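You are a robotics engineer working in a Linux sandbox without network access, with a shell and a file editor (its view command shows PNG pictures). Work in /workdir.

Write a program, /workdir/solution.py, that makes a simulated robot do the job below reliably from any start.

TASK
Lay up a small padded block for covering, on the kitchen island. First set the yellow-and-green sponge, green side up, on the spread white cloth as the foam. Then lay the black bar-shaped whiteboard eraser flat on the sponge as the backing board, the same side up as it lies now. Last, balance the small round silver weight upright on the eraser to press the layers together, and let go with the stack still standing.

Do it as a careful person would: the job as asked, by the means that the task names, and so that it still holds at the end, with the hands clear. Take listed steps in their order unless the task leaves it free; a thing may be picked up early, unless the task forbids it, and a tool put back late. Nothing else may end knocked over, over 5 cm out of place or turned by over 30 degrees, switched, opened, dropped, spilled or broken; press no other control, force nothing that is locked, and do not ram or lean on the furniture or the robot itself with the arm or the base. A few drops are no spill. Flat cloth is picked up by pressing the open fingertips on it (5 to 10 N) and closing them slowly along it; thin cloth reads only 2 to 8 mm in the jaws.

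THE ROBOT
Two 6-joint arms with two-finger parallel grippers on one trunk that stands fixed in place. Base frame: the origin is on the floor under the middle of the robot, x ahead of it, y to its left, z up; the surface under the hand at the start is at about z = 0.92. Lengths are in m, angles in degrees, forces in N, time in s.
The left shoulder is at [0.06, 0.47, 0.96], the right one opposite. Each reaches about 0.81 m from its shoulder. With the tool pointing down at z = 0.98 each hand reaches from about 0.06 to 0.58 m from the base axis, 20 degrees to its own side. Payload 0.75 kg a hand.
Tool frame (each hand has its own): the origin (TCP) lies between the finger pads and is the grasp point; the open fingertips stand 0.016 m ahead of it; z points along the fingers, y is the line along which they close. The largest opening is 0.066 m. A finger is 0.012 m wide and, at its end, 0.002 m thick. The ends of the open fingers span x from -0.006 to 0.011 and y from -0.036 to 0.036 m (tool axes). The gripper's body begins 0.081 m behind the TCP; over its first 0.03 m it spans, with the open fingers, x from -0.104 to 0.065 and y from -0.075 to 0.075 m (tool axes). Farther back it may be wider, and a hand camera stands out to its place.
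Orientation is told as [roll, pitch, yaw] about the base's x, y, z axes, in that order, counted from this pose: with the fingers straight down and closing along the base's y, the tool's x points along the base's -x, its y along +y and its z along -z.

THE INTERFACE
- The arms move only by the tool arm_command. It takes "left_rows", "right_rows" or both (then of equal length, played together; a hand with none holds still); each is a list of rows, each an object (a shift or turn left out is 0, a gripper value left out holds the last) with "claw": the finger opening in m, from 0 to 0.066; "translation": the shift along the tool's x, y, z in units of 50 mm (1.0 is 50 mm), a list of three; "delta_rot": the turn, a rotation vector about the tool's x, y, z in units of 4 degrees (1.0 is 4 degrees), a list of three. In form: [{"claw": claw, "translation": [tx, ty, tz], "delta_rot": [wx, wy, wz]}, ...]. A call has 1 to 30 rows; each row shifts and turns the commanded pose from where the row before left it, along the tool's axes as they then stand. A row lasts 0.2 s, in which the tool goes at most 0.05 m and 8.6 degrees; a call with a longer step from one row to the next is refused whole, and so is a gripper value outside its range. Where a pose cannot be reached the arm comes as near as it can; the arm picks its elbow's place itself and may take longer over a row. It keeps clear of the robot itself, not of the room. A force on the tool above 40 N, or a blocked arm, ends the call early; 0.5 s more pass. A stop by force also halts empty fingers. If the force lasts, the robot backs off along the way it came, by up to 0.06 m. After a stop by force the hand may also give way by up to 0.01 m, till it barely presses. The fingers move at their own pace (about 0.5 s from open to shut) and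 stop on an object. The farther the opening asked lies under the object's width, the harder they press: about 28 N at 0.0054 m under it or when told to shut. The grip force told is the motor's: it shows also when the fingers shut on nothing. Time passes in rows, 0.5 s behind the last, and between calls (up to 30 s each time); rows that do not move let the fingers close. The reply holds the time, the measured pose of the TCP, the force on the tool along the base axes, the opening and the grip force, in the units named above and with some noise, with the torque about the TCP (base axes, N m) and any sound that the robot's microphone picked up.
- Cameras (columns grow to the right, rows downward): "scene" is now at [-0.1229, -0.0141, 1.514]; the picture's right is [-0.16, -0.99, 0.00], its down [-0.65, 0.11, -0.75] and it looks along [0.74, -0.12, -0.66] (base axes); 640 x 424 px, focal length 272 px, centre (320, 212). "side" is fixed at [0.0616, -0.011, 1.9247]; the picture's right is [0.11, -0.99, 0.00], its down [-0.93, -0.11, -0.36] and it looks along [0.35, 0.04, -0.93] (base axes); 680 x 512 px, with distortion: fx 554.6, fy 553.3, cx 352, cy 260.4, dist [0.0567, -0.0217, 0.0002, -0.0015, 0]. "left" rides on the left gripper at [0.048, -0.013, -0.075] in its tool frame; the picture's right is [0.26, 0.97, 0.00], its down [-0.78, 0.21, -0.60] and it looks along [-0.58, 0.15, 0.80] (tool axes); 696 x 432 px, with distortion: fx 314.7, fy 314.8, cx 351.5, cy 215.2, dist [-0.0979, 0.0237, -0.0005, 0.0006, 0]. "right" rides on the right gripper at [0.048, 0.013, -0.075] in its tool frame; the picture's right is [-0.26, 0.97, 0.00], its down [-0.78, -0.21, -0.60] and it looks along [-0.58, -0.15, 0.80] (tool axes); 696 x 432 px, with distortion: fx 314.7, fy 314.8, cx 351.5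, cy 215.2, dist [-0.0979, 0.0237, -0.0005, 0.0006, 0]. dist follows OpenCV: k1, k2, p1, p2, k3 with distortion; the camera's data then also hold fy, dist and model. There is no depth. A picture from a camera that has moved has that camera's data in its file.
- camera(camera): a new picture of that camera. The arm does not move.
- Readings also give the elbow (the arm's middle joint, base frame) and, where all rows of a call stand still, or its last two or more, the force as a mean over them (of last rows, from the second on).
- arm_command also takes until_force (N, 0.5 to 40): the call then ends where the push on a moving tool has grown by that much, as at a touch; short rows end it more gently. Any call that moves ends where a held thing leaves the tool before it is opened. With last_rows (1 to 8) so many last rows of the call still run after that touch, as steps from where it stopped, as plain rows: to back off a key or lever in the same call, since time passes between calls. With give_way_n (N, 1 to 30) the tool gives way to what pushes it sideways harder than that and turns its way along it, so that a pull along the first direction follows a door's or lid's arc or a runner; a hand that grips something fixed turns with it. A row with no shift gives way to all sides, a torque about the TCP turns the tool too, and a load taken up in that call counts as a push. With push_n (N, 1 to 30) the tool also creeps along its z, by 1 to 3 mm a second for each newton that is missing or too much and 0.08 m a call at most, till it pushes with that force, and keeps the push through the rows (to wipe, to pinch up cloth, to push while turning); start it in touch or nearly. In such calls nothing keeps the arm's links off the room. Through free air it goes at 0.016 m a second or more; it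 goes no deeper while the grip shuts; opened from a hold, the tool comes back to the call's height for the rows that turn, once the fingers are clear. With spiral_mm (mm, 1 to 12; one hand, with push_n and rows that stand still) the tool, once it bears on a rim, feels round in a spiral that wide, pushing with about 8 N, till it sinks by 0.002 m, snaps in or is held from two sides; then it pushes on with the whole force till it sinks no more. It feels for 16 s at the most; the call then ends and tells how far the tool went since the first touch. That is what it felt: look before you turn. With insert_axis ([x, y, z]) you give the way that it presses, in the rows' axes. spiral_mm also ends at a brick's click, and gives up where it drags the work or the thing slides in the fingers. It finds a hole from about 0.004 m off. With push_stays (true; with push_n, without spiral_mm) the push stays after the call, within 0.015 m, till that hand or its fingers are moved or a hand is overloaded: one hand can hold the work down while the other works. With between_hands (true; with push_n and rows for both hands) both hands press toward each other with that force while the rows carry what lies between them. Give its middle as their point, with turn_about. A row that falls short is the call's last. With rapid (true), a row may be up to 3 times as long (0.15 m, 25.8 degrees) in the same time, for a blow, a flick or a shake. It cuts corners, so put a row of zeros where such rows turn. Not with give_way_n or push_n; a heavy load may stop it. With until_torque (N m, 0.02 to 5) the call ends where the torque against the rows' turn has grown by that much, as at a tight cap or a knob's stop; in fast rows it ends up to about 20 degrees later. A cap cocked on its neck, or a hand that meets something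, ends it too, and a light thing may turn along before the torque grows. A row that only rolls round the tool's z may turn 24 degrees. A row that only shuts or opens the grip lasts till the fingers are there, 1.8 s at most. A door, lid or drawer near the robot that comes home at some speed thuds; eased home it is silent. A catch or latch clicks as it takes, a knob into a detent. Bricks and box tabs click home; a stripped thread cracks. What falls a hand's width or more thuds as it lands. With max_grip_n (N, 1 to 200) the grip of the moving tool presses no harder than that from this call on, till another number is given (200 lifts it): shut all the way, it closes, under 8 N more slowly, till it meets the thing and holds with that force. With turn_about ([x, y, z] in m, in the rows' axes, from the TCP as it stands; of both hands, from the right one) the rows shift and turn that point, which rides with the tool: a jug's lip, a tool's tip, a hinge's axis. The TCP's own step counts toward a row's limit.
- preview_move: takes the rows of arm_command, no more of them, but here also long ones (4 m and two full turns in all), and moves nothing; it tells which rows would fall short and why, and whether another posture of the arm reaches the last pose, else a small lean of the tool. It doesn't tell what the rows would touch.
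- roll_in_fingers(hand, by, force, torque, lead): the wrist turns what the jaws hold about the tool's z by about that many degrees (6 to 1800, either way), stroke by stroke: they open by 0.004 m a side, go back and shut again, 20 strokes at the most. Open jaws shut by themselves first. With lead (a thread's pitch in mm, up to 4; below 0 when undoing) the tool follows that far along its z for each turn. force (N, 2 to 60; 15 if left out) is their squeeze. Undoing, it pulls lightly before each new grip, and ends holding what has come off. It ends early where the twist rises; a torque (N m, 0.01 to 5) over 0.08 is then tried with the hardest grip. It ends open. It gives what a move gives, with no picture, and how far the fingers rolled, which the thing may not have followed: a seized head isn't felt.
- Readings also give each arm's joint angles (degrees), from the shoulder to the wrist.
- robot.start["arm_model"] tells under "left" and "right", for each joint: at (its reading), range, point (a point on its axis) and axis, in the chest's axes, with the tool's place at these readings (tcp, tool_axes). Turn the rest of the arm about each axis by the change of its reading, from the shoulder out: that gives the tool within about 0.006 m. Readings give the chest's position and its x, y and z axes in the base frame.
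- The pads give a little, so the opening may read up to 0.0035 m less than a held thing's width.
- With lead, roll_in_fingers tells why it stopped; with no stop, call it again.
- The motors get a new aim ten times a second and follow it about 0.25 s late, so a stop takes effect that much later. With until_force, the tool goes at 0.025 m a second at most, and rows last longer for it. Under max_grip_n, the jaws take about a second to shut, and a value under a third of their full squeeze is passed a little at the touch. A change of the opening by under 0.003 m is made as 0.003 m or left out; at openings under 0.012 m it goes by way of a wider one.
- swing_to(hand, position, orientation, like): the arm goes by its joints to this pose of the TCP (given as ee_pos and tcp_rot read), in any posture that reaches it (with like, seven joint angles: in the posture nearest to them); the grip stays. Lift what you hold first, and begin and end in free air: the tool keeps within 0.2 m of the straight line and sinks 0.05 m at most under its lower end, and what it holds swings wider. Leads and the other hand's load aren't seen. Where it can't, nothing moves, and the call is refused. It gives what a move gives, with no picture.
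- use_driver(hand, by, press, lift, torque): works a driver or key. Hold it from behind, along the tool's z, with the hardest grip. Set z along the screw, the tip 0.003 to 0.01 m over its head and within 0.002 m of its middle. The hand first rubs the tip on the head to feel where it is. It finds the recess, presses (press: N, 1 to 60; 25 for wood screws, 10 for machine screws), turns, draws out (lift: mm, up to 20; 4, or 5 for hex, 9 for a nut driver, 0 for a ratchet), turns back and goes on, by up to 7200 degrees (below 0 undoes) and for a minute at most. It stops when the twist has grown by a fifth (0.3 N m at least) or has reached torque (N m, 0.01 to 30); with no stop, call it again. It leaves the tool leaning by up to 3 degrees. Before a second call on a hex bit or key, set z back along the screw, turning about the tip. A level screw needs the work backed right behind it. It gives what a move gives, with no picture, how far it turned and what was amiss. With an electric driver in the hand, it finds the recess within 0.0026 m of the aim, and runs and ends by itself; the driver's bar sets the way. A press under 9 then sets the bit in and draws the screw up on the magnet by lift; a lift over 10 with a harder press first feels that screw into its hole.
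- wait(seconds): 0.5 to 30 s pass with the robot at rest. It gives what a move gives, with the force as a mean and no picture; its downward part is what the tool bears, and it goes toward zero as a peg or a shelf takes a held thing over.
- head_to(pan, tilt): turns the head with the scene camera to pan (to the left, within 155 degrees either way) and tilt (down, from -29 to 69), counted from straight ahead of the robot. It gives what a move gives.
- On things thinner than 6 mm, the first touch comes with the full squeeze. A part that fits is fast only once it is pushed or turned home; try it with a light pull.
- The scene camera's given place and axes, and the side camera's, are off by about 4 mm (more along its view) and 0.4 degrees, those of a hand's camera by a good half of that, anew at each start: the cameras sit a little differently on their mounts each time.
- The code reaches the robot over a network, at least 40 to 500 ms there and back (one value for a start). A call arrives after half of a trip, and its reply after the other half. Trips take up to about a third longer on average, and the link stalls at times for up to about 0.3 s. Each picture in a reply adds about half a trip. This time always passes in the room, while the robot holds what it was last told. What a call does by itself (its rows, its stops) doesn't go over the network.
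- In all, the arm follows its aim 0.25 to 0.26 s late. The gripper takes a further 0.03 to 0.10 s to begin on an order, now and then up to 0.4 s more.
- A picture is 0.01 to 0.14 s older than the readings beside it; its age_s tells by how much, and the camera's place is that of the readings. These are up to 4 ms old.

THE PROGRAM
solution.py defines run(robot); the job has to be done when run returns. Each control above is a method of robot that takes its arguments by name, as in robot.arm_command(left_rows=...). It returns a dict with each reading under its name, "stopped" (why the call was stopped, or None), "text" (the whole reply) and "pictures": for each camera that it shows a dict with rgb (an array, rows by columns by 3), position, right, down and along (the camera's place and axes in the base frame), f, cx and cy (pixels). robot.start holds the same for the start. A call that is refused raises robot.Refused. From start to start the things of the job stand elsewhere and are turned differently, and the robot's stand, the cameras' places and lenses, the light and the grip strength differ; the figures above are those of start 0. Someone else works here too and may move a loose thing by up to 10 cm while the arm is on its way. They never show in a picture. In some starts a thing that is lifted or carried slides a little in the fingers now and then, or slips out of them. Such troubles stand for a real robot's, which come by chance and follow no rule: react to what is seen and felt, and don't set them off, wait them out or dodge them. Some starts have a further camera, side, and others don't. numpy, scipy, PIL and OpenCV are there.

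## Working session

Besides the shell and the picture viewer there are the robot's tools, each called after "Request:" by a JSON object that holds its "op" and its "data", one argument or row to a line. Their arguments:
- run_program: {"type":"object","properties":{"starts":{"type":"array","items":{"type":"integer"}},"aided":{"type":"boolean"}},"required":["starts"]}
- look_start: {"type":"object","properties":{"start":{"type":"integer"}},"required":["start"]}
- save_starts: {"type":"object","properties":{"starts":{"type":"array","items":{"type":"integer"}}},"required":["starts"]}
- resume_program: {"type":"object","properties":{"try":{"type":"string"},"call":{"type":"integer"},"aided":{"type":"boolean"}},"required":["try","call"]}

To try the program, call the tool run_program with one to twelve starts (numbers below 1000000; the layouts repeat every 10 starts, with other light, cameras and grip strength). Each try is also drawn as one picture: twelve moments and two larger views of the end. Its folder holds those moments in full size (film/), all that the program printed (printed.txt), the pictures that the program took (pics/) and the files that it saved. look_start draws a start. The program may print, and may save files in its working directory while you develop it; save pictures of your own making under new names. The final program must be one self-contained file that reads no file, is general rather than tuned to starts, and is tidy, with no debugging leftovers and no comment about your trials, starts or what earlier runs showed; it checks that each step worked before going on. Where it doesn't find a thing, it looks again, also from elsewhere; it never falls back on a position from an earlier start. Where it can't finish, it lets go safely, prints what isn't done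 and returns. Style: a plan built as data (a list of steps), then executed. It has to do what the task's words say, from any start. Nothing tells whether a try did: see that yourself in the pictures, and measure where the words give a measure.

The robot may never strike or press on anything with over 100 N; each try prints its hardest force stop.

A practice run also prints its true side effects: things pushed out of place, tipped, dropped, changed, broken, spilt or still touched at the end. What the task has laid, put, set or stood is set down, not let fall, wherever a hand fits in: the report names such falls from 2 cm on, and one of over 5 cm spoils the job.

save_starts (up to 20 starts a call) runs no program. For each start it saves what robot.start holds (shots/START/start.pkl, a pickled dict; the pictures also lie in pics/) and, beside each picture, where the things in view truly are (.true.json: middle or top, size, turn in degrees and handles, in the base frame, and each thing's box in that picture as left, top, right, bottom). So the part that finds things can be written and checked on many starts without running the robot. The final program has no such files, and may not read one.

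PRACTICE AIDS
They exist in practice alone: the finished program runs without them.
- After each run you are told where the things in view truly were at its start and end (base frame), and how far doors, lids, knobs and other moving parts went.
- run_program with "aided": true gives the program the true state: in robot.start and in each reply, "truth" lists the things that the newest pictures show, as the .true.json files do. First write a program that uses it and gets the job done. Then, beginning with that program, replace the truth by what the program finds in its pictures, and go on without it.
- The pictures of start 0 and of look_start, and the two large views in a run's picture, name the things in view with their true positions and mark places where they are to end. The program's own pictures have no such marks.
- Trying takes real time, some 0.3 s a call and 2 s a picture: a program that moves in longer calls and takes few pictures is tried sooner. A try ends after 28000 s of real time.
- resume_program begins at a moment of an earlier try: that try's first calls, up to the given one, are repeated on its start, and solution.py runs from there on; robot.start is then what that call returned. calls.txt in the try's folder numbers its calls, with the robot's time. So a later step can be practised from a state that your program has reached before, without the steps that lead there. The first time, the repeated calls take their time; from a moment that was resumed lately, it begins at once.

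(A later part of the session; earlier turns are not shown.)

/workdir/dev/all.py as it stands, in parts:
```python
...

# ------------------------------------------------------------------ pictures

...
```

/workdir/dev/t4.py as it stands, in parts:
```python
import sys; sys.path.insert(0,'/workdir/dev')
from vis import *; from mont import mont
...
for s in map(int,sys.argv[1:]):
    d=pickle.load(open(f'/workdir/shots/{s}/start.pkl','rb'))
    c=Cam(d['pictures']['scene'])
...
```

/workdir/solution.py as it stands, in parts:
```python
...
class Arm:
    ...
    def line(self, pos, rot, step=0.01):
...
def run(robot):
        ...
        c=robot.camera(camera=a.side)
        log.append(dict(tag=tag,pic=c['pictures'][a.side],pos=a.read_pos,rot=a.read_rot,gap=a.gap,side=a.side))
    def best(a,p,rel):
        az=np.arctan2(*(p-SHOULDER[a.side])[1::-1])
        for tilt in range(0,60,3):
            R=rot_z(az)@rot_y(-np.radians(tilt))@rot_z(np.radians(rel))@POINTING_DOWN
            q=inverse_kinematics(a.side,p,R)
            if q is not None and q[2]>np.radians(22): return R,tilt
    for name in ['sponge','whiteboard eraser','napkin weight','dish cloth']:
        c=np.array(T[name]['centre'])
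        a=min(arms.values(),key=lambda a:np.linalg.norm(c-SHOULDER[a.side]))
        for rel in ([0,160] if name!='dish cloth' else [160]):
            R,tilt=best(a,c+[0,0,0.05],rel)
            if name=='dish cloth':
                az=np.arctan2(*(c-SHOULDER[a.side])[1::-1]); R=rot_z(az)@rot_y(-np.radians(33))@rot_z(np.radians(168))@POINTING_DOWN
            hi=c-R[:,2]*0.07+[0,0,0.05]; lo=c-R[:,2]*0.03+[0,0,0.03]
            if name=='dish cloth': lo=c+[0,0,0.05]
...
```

View /workdir/pics/m0.png

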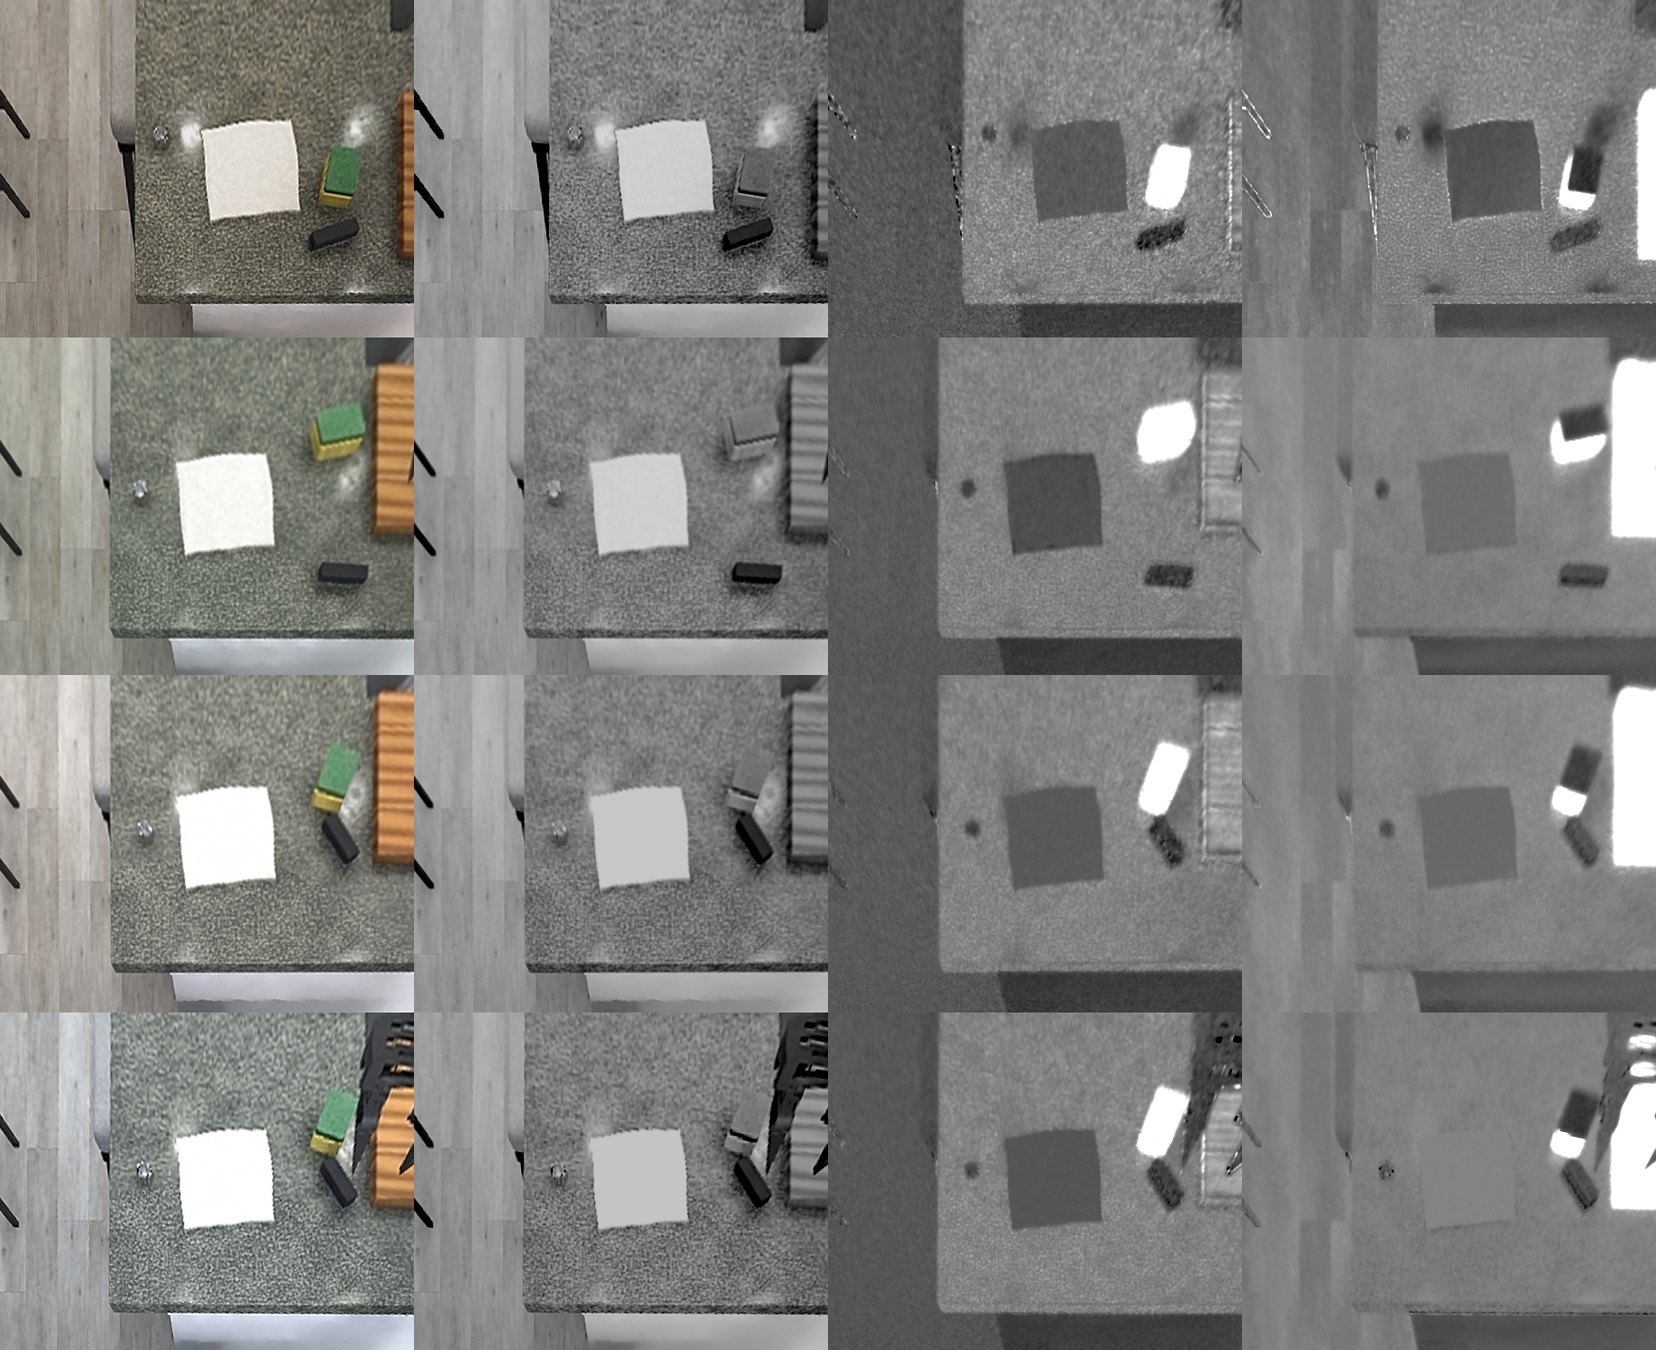

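```bash
cd /workdir; cat > dev/p0_head.py <<'E'
"""Lay up a padded block: sponge on the cloth, eraser on the sponge, weight on the eraser.

The head camera maps the counter and finds the things.  Each hand picture is matched against the
grain of that map, which gives the hand's true pose; the joint readings only bridge short moves.
"""
import itertools
from dataclasses import dataclass, field, replace

import cv2
import numpy as np
from scipy import ndimage
from scipy.optimize import least_squares
from scipy.spatial import ConvexHull
from scipy.spatial.transform import Rotation

TOP = 0.92  # height of the counter
UP = np.array([0.0, 0.0, 1.0])


class Trouble(Exception):
    """A move or a look did not go as planned."""


# ------------------------------------------------------------------ geometry

def rot_x(a):
    c, s = np.cos(a), np.sin(a)
    return np.array([[1, 0, 0], [0, c, -s], [0, s, c]])


def rot_y(a):
    c, s = np.cos(a), np.sin(a)
    return np.array([[c, 0, s], [0, 1, 0], [-s, 0, c]])


def rot_z(a):
    c, s = np.cos(a), np.sin(a)
    return np.array([[c, -s, 0], [s, c, 0], [0, 0, 1]])


def turn_of(vector):
    return Rotation.from_rotvec(vector).as_matrix()


def vector_of(turn):
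    return Rotation.from_matrix(turn).as_rotvec()


def bearing(vector):
    return np.arctan2(vector[1], vector[0])


def distance(a, b):
    """Distance over the counter, heights left aside."""
    return np.linalg.norm((a - b)[..., :2], axis=-1)


@dataclass(frozen=True)
class Pose:
    pos: np.ndarray
    rot: np.ndarray

    def __matmul__(self, other):
        return Pose(self.pos + self.rot @ other.pos, self.rot @ other.rot)

    def inverse(self):
        return Pose(-self.rot.T @ self.pos, self.rot.T)

    def apply(self, points):
        return points @ self.rot.T + self.pos

    def shifted(self, shift):
        return Pose(self.pos + shift, self.rot)

    def nudged(self, change):
        """Shifted by the first three numbers and turned on the spot by the last three."""
        return Pose(self.pos + change[:3], turn_of(change[3:]) @ self.rot)

    @property
    def yaw(self):
        return bearing(self.rot[:, 0])


def standing(x, y, z, yaw=0.0):
    return Pose(np.array([x, y, z], float), rot_z(yaw))


def lattice(xs, ys, zs):
    return np.array(list(itertools.product(xs, ys, zs)), float)

E
cat > dev/p1_vision.py <<'E'

# ------------------------------------------------------------------ pictures

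def blur(image, sigma):
    return cv2.GaussianBlur(image.astype(np.float32), (0, 0), sigma)


def ramp(value, zero, one):
    return np.clip((value - zero) / (one - zero), 0, 1)


def pick_pixels(image, pixels, method=cv2.INTER_LINEAR):
    pixels = pixels.astype(np.float32)
    flat = pixels if pixels.ndim == 3 else pixels[None]
    values = cv2.remap(image, flat[..., 0], flat[..., 1], method, borderMode=cv2.BORDER_REPLICATE)
    return values.reshape(pixels.shape[:-1])


class View:
    """A picture with its camera.  After balance(), colours count from the counter's own."""

    def __init__(self, picture):
        axes = np.array([picture["right"], picture["down"], picture["along"]]).T
        self.camera = Pose(np.array(picture["position"], float), turn_of(vector_of(axes)))
        self.focal = np.array([picture["f"], picture.get("fy", picture["f"])])
        self.centre = np.array([picture["cx"], picture["cy"]]) - 0.5
        self.dist = picture.get("dist", np.zeros(5))
        red, green, blue = np.moveaxis(np.log(picture["rgb"].astype(np.float32) + 10), 2, 0)
        self.light = (red + green + blue) / 3
        self.green = blur(green - (red + blue) / 2, 0.7)
        self.warm = blur(red - blue, 0.7)
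        self.clear = np.zeros_like(self.light)
        self.clear[2:-2, 2:-2] = 1

    def project(self, points, camera=None):
        local = (camera or self.camera).inverse().apply(points)
        depth = np.maximum(local[..., 2], 1e-4)
        x, y = np.clip(local[..., 0] / depth, -9, 9), np.clip(local[..., 1] / depth, -9, 9)
        k1, k2, p1, p2, k3 = self.dist
        r2 = np.minimum(x * x + y * y, 3.0)
        gain = 1 + r2 * (k1 + r2 * (k2 + r2 * k3))
        bent = [x * gain + 2 * p1 * x * y + p2 * (r2 + 2 * x * x),
                y * gain + 2 * p2 * x * y + p1 * (r2 + 2 * y * y)]
        return np.stack(bent, -1) * self.focal + self.centre

    def shows(self, pixels):
        return pick_pixels(self.clear, pixels) > 0.99

    def hide(self, points, margin=4):
        """Leave out what lies behind the convex body with these corners."""
        hull = cv2.convexHull(self.project(points).round().astype(np.int32))
        cv2.fillConvexPoly(self.clear, hull, 0)
        cv2.polylines(self.clear, [hull], True, 0, 2 * margin)

    def balance(self, bare_points):
        pixels = self.project(bare_points[::1 + len(bare_points) // 20000])
        pixels = pixels[self.shows(pixels)]
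        if len(pixels) < 30:
            raise Trouble("too little of the counter is in the picture")
        for channel in (self.light, self.green, self.warm):
            channel -= np.median(pick_pixels(channel, pixels))

    def pixels_per_metre(self, point):
        return self.focal[0] / max(self.camera.inverse().apply(point)[2], 0.03)

    def find_edges(self, image, pixels, normals, span, width=3):
        """Along each normal, the offset at which the image falls the most, and by how much."""
        steps = np.arange(-span - width, span + width + 1)
        rays = pixels[:, None] + steps[:, None] * normals[:, None]
        aside = (normals[:, ::-1] * [1, -1])[:, None] * width / 2
        profiles = sum(pick_pixels(image, rays + k * aside) for k in (-1, 0, 1)) / 3
        slope = np.linspace(0.4, 1, width)
        kernel = np.concatenate([slope, [0], -slope[::-1]]) / slope.sum()
        blocked = ndimage.maximum_filter1d(~self.shows(rays), len(kernel), axis=1)
        fall = np.where(blocked, 0, ndimage.correlate1d(profiles, kernel, axis=1))[:, width:-width]
        at = (fall * (1 - 0.3 * np.linspace(-1, 1, 2 * span + 1) ** 2))[:, 1:-1].argmax(1) + 1
        before, peak, after = (fall[np.arange(len(at)), at + k] for k in (-1, 0, 1))
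        return at - span + vertex(before, peak, after), peak


def vertex(before, peak, after):
    """Where between three samples the parabola through them has its top."""
    return np.clip(0.5 * (before - after) / np.minimum(before + after - 2 * peak, -1e-9), -1, 1)


def fit_edges(view, image, outline, pose, spread, spans, least_fall):
    """Move a body until its outline lies on the image's edges.

    outline(pose) gives points of the body and their directions along its silhouette; spread is how
    far each of the pose's six freedoms may be off.  Returns the pose and the share of the visible
    outline that found an edge.
    """
    change, support = np.zeros(6), 0.0
    for span in spans:
        now = pose.nudged(change * spread)
        points, along = outline(now)
        pixels = view.project(now.apply(points))
        ahead = view.project(now.apply(points + 1e-4 * along)) - pixels
        normals = ahead[:, ::-1] * [1, -1] / (np.linalg.norm(ahead, axis=1, keepdims=True) + 1e-12)
        scale = view.pixels_per_metre(now.pos)
        offsets, fall = view.find_edges(image, pixels, normals, max(2, int(span * scale)), 2 + (scale > 1200))
        good = fall > least_fall
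        if good.sum() < 6:
            return pose, 0.0
        edges, slack = pixels + offsets[:, None] * normals, max(0.6, 0.15 * span * scale)

        def misses(x):
            seen = view.project(pose.nudged(x * spread).apply(points[good]))
            return np.concatenate([((seen - edges[good]) * normals[good]).sum(1) / slack, x])

        result = least_squares(misses, change, loss="cauchy", max_nfev=15)
        change = result.x
        on_edge = np.abs(result.fun[:-6]) * slack < max(1.0, 0.0012 * scale)
        support = on_edge.sum() / max(view.shows(pixels).sum(), good.sum(), 0.25 * len(points))
    return pose.nudged(change * spread), support


# ------------------------------------------------------------------ the counter

CELL = 0.0015
CELLS = np.stack(np.meshgrid(np.arange(0.15, 1.0, CELL), np.arange(-0.65, 0.6, CELL), TOP,
                             indexing="ij"), -1)[:, :, 0]


def disc(radius):
    return cv2.getStructuringElement(cv2.MORPH_ELLIPSE, (2 * round(radius / CELL) + 1,) * 2)


def largest_patch(mask):
    labels, count = ndimage.label(mask)
    return labels == 1 + np.bincount(labels.ravel())[1:].argmax() if count else mask > 0


def stone_grain(view, cells):
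    """The stone's speckle as seen from above, and the cells where the view shows bare stone."""
    pixels = view.project(cells)
    density = np.minimum(*(np.linalg.norm(np.gradient(pixels, axis=k), axis=-1) for k in (0, 1)))
    smooth = ramp(density, 1.5, 3.0)
    light = ((1 - smooth) * pick_pixels(view.light, pixels, cv2.INTER_CUBIC)
             + smooth * pick_pixels(blur(view.light, 1.3), pixels))
    green, warm = (blur(pick_pixels(channel, pixels), 2) for channel in (view.green, view.warm))
    bare = view.shows(pixels) & (density > 0.15) & (green > -0.024) & (green < 0.06) & (np.abs(warm) < 0.2)
    speckle = blur(light, 0.7) - blur(light, 2.2)
    speckle /= np.sqrt(blur(speckle ** 2, 3)) + 0.012
    return (speckle * cv2.erode(bare.astype(np.uint8), disc(0.003))).astype(np.float32), bare


class Counter:
    """A map of the counter from the head camera: its speckle, its outline and what stands on it."""

    def __init__(self, view):
        ahead = CELLS[(CELLS[..., 0] > 0.3) & (np.abs(CELLS[..., 1]) < 0.2)]
        view.balance(ahead[pick_pixels(view.warm, view.project(ahead[None]))[0] < 0.55])
        self.grain = np.zeros(CELLS.shape[:2], np.float32)
        self.bare = np.zeros(CELLS.shape[:2], bool)
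        self.add(view)
        patch = largest_patch(cv2.morphologyEx(self.bare.astype(np.uint8), cv2.MORPH_OPEN, disc(0.012)))
        top = cv2.fillConvexPoly(np.zeros(patch.shape, np.uint8),
                                 cv2.convexHull(cv2.findNonZero(patch.astype(np.uint8))), 1)
        self.top = top > 0
        self.bare &= self.top
        self.inland = ndimage.distance_transform_edt(np.pad(self.top, 1))[1:-1, 1:-1] * CELL
        wood = (pick_pixels(view.warm, view.project(CELLS)) > 0.4).astype(np.uint8)
        wood = cv2.morphologyEx(wood, cv2.MORPH_OPEN, disc(0.045))
        self.off_board = ndimage.distance_transform_edt(wood == 0) * CELL if wood.any() else self.inland + 1

    def add(self, view):
        grain, bare = stone_grain(view, CELLS)
        self.grain = np.where(self.grain == 0, grain, np.where(grain == 0, self.grain, (grain + self.grain) / 2))
        self.bare |= bare

    @staticmethod
    def lookup(layer, points):
        index = np.round((points[..., :2] - CELLS[0, 0, :2]) / CELL).astype(int)
        return layer[np.clip(index[..., 0], 0, layer.shape[0] - 1), np.clip(index[..., 1], 0, layer.shape[1] - 1)]

    def balance(self, view):
        view.balance(CELLS[self.bare & (distance(CELLS, view.camera.pos) < 2.5 * (view.camera.pos[2] - TOP))])

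    def match(self, view, reach, half=12):
        """Pairs of places: where patches of speckle seem to lie, and where the map has them."""
        near = np.argwhere(distance(CELLS[::8, ::8], view.camera.pos) < 0.33) * 8
        (top, left), (bottom, right) = near.min(0), near.max(0)
        cells = CELLS[top:bottom, left:right]
        grain, bare = stone_grain(view, cells)
        cover = cv2.blur(bare.astype(np.float32), (2 * half + 1,) * 2, borderType=cv2.BORDER_CONSTANT)
        spots = np.argwhere(cover[half:-half:9, half:-half:9] > 0.7) * 9 + half
        spots = spots[np.argsort(distance(cells[tuple(spots.T)], view.camera.pos))[:220]]
        padded = np.pad(self.grain, reach + half)[top:, left:]
        pairs = []
        for i, j in spots:
            size = 2 * (reach + half) + 1
            score = cv2.matchTemplate(padded[i:i + size, j:j + size],
                                      grain[i - half:i + half + 1, j - half:j + half + 1], cv2.TM_CCORR)
            a, b = np.unravel_index(score.argmax(), score.shape)
            if min(a, b) > 0 and max(a, b) < 2 * reach:
                shift = [a - reach + vertex(*score[a - 1:a + 2, b]), b - reach + vertex(*score[a, b - 1:b + 2]), 0]
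                pairs.append([cells[i, j], cells[i, j] + CELL * np.array(shift)])
        return np.array(pairs).reshape(-1, 2, 3)

    def register(self, view):
        """Correct the view's camera pose by the speckle; False, and no change, if it does not match."""
        guess, spread = view.camera, np.array([0.015] * 3 + [0.07] * 3)
        change = np.zeros(6)
        for reach, tolerance in ((30, 0.003), (8, 0.002), (4, 0.0015)):
            pairs = self.match(view, reach)
            agree = np.zeros(len(pairs), bool)
            if len(pairs) >= 10:
                flags = cv2.findHomography(pairs[:, 0, :2], pairs[:, 1, :2], cv2.RANSAC, tolerance, maxIters=3000)[1]
                agree = agree if flags is None else flags.ravel() > 0
            if agree.sum() < 10:
                view.camera = guess
                return False
            rays, places = view.camera.inverse().apply(pairs[agree, 0]), pairs[agree, 1]

            def misses(x):
                camera = guess.nudged(x * spread)
                down = rays @ camera.rot.T
                hits = camera.pos + down * (TOP - camera.pos[2]) / down[:, 2:]
                return np.concatenate([(hits - places)[:, :2].ravel() / 0.0005, x])

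            result = least_squares(misses, change, loss="soft_l1")
            change = result.x
            view.camera = guess.nudged(change * spread)
        close = np.linalg.norm(result.fun[:-6].reshape(-1, 2), axis=1) < 2.0
        view.quality=(int(close.sum()),len(pairs)) #DEV
        if close.sum() < max(20, 0.4 * len(pairs)) or np.abs(change).max() > 2.5:
            view.camera = guess
            return False
        return True


# ------------------------------------------------------------------ the things

def slab(length, width, low, high, corner):
    """Points of an upright slab with rounded corners."""
    angles = np.radians([quarter + part for quarter in (0, 90, 180, 270) for part in (1, 30, 60, 89)])
    ring = np.stack([np.cos(angles), np.sin(angles)], 1)
    ring = np.sign(ring) * [length / 2 - corner, width / 2 - corner] + corner * ring
    return np.array([[x, y, z] for z in (low, high) for x, y in ring])


class Thing:
    """A thing of the job.  Its pose is that of the middle of its underside, x along its length."""
    name, size, turns = "", np.zeros(3), np.radians(np.arange(0, 180, 10))
    mark_height, mark_size = 0.0, np.zeros(2)
    least_support, least_fill = 0.55, 0.6

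    def __init__(self):
        self.pose = None

    def likeness(self, view):
        """For each pixel, 0 to 1: how much it looks like the thing."""
        raise NotImplementedError

    def body(self, eye):
        """Points round the part that likeness() marks, as seen from the eye (in the thing's frame)."""
        raise NotImplementedError

    def outline(self, view, pose, count=72):
        points = self.body(pose.inverse().apply(view.camera.pos))
        local = view.camera.inverse().apply(pose.apply(points))
        loop = points[ConvexHull(local[:, :2] / np.maximum(local[:, 2:], 0.005)).vertices]
        sides = np.roll(loop, -1, 0) - loop
        lengths = np.linalg.norm(sides, axis=1)
        marks = (np.arange(count) + 0.5) / count * lengths.sum()
        side = np.searchsorted(lengths.cumsum(), marks)
        along = sides[side] / lengths[side, None]
        return loop[side] + along * (marks - lengths.cumsum()[side] + lengths[side])[:, None], along

    def fill(self, view, likeness, pose):
        """How well the inside of the outline looks like the thing, and the share of it in view."""
        rim = self.outline(view, pose)[0]
        inside = np.concatenate([rim.mean(0) + part * (rim - rim.mean(0)) for part in (0.3, 0.55, 0.8)])
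        pixels = view.project(pose.apply(inside))
        seen = view.shows(pixels)
        return (pick_pixels(likeness, pixels)[seen].mean() if seen.any() else 0.0), seen.mean()

    def fit(self, view, pose, spread=None, reach=0.012):
        """The thing's exact pose near this one, or None if the view does not bear it out."""
        if spread is None:
            spread = np.array([0.01, 0.01, 0.0003, 0, 0, 0.3 * (len(self.turns) > 1)])
        likeness = self.likeness(view)
        pose, support = fit_edges(view, likeness, lambda at: self.outline(view, at), pose, spread,
                                  (reach, reach / 2, 0.003, 0.002), 0.25)
        fill, seen = self.fill(view, likeness, pose)
        self.last=(round(support,2),round(float(fill),2),round(float(seen),2)) #DEV
        return pose if support > self.least_support and fill > self.least_fill and seen > 0.25 else None

    def clues(self, view, cells):
        """The likeness laid out on the cells, and a map of doubt to take off its blobs."""
        pixels = view.project(cells)
        return pick_pixels(self.likeness(view), pixels) * view.shows(pixels), 0

    def guesses(self, view, counter, floor, near=None, within=0.16):
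        """Likely poses on a surface of that height, the best first."""
        cells = CELLS[::2, ::2] + (floor - TOP + self.mark_height) * UP
        likeness, doubt = self.clues(view, cells)
        half = int(self.mark_size[0] * 0.6 / (2 * CELL)) + 6
        x, y = np.mgrid[-half:half + 1, -half:half + 1] * 2 * CELL
        scores = []
        for turn in self.turns:
            c, s = np.cos(turn), np.sin(turn)
            beyond = np.maximum(np.abs(c * x + s * y) - self.mark_size[0] / 2, np.abs(c * y - s * x) - self.mark_size[1] / 2)
            if len(self.turns) == 1:
                beyond = np.hypot(x, y) - self.mark_size[0] / 2
            inside, around = beyond < 0, (beyond > 0.007) & (beyond < 0.017)
            scores.append(cv2.filter2D(likeness, -1, (inside / inside.sum() - around / around.sum()).astype(np.float32)))
        best = (np.max(scores, 0) - doubt) * ((counter.inland > 0.008) & (counter.off_board > 0.005))[::2, ::2]
        if near is not None:
            best *= distance(cells, near) < within
        peaks = np.argwhere((best == ndimage.maximum_filter(best, 15)) & (best > 0.15))
        peaks = peaks[np.argsort(-best[tuple(peaks.T)])[:4]]
        self.scores=[round(float(best[i,j]),2) for i,j in peaks] #DEV
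        return [standing(*cells[i, j, :2], floor, self.turns[np.argmax([s[i, j] for s in scores])]) for i, j in peaks]

    def search(self, view, counter, floor, near=None, within=0.16):
        """The thing's pose on a surface of that height, or None."""
        for guess in self.guesses(view, counter, floor, near, within):
            pose = self.fit(view, guess)
            if pose is not None:
                return pose
        return None


class Sponge(Thing):
    """Known by its green pad."""
    name, size = "sponge", np.array([0.090, 0.060, 0.030])
    mark_height, mark_size = 0.028, size[:2]

    def likeness(self, view):
        return ramp(view.green, 0.06, 0.3) * ramp(view.warm, 0.45, 0.15)

    def body(self, eye):
        return slab(*self.size[:2], self.size[2] - 0.007, self.size[2], 0.007)


class Eraser(Thing):
    """Known by its black back, above the felt."""
    name, size = "eraser", np.array([0.100, 0.030, 0.026])
    mark_height, mark_size = 0.016, np.array([0.104, 0.036])

    def likeness(self, view):
        return ramp(view.green, 0.0, -0.04) * ramp(blur(view.light, 0.7), 0.0, -0.4)

    def body(self, eye):
        return np.vstack([slab(*self.size[:2], 0.005, self.size[2] - 0.003, 0.004),
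                          slab(*self.size[:2] - 0.005, 0.005, self.size[2], 0.002)])


class Weight(Thing):
    """Known by the cap of its dome, which mirrors the grey room while its wall mirrors the stone."""
    name, size, turns = "weight", np.array([0.040, 0.040, 0.027]), np.zeros(1)
    mark_height, mark_size = 0.022, np.array([0.030, 0.030])
    least_support, least_fill = 0.45, 0.5
    wall = 0.013

    def likeness(self, view):
        return ramp(view.green, -0.005, -0.045)

    def body(self, eye):
        around, up = (a.ravel() for a in np.meshgrid(np.radians(np.arange(0, 360, 6)), np.radians(np.arange(0, 90, 2))))
        ball = np.stack([np.cos(around) * np.cos(up), np.sin(around) * np.cos(up), np.sin(up)], 1)
        radii = np.array([self.size[0] / 2, self.size[1] / 2, self.size[2] - self.wall])
        points, normals = ball * radii + self.wall * UP, ball / radii
        normals /= np.linalg.norm(normals, axis=1, keepdims=True)
        rays = (points - eye) / np.linalg.norm(points - eye, axis=1, keepdims=True)
        facing = (rays * normals).sum(1)
        cap = (facing < 0) & (rays[:, 2] - 2 * facing * normals[:, 2] > -0.05)
        return points[cap] if cap.sum() > 20 else points

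    def clues(self, view, cells):
        """A lamp's glare is grey as well, but its surroundings are bright where the weight's are shaded."""
        likeness = super().clues(view, cells)[0]
        light = pick_pixels(view.light, view.project(cells))
        x, y = np.mgrid[-10:11, -10:11] * 2 * CELL
        ring = ((np.hypot(x, y) > 0.018) & (np.hypot(x, y) < 0.028)).astype(np.float32)
        glare = cv2.filter2D(light, -1, ring / ring.sum()) - cv2.medianBlur(cv2.blur(light, (35, 35)), 5)
        return likeness, 1.5 * np.maximum(glare, 0) + ramp(blur(light, 3), -0.3, -0.6)


def find_cloth(view, counter):
    """The middle of the white cloth, whatever lies on it, or None."""
    pixels = view.project(CELLS + 0.004 * UP)
    white = (pick_pixels(view.light, pixels) > 0.28) & (blur(pick_pixels(view.green, pixels), 1.5) < -0.012)
    white = cv2.morphologyEx((white & counter.top).astype(np.uint8), cv2.MORPH_OPEN, disc(0.006))
    patch = largest_patch(white)
    if patch.sum() * CELL ** 2 < 0.015:
        return None
    corners = cv2.boxPoints(cv2.minAreaRect(CELLS[patch][:, :2].astype(np.float32)))
    return standing(*corners.mean(0), TOP, bearing(corners[1] - corners[0])), np.linalg.norm(corners - np.roll(corners,1,0),axis=1)[:2]

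E
cat > dev/build.sh <<'E'
#!/bin/bash
# dev build keeps #DEV lines; "final" strips them
cd /workdir
cat dev/p[0-9]_*.py > dev/all.py
if [ "$1" = final ]; then grep -v '#DEV' dev/all.py > solution.py; elif [ "$1" = dev ]; then cat dev/all.py dev/devtail.py > solution.py; fi
E
chmod +x dev/build.sh; dev/build.sh
cat > dev/t5.py <<'E'
import sys,pickle,json,glob,time; sys.path.insert(0,'/workdir/dev')
from all import *
np.set_printoptions(precision=1,suppress=True,linewidth=200)
NAMES={'sponge':'sponge','eraser':'whiteboard eraser','weight':'napkin weight'}
for s in range(int(sys.argv[1]),int(sys.argv[2])):
    d=pickle.load(open(f'/workdir/shots/{s}/start.pkl','rb'))
    T={}
    for f in glob.glob(f'/workdir/shots/{s}/pics/*.true.json'):
        for t in json.load(open(f))['things']: T[t['name']]=t
    t0=time.time()
    v=View(d['pictures']['scene']); C=Counter(v); line=f'{s:2d}'
    for th in (Sponge(),Eraser(),Weight()):
        p=th.search(v,C,TOP); t=T[NAMES[th.name]]
        line+=f' | {th.name[0]} {th.scores[:2]} '
        if p is None: line+=f'NONE {getattr(th,"last","")}'
        else: line+=f'{(p.pos-t["centre"])[:2]*1000} {th.last[:2]}'
    c=find_cloth(v,C)
    line+=' | c '+('NONE' if c is None else f'{(c[0].pos-T["dish cloth"]["centre"])[:2]*1000}')
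    print(line.replace('np.float64',''))
print(time.time()-t0)
E
python3 dev/t5.py 0 30
```

```text
Traceback (most recent call last):
  File "/workdir/dev/t5.py", line 11, in <module>
    v=View(d['pictures']['scene']); C=Counter(v); line=f'{s:2d}'
                                      ~~~~~~~^^^
  File "/workdir/dev/all.py", line 243, in __init__
    view.balance(ahead[pick_pixels(view.warm, view.project(ahead[None]))[0] < 0.55])
                       ~~~~~~~~~~~^^^^^^^^^^^^^^^^^^^^^^^^^^^^^^^^^^^^^^
  File "/workdir/dev/all.py", line 105, in pick_pixels
    values = cv2.remap(image, flat[..., 0], flat[..., 1], method, borderMode=cv2.BORDER_REPLICATE)
cv2.error: OpenCV(4.12.0) /io/opencv/modules/imgproc/src/imgwarp.cpp:1713: error: (-215:Assertion failed) dst.cols < SHRT_MAX && dst.rows < SHRT_MAX && src.cols < SHRT_MAX && src.rows < SHRT_MAX in function 'remap'
```

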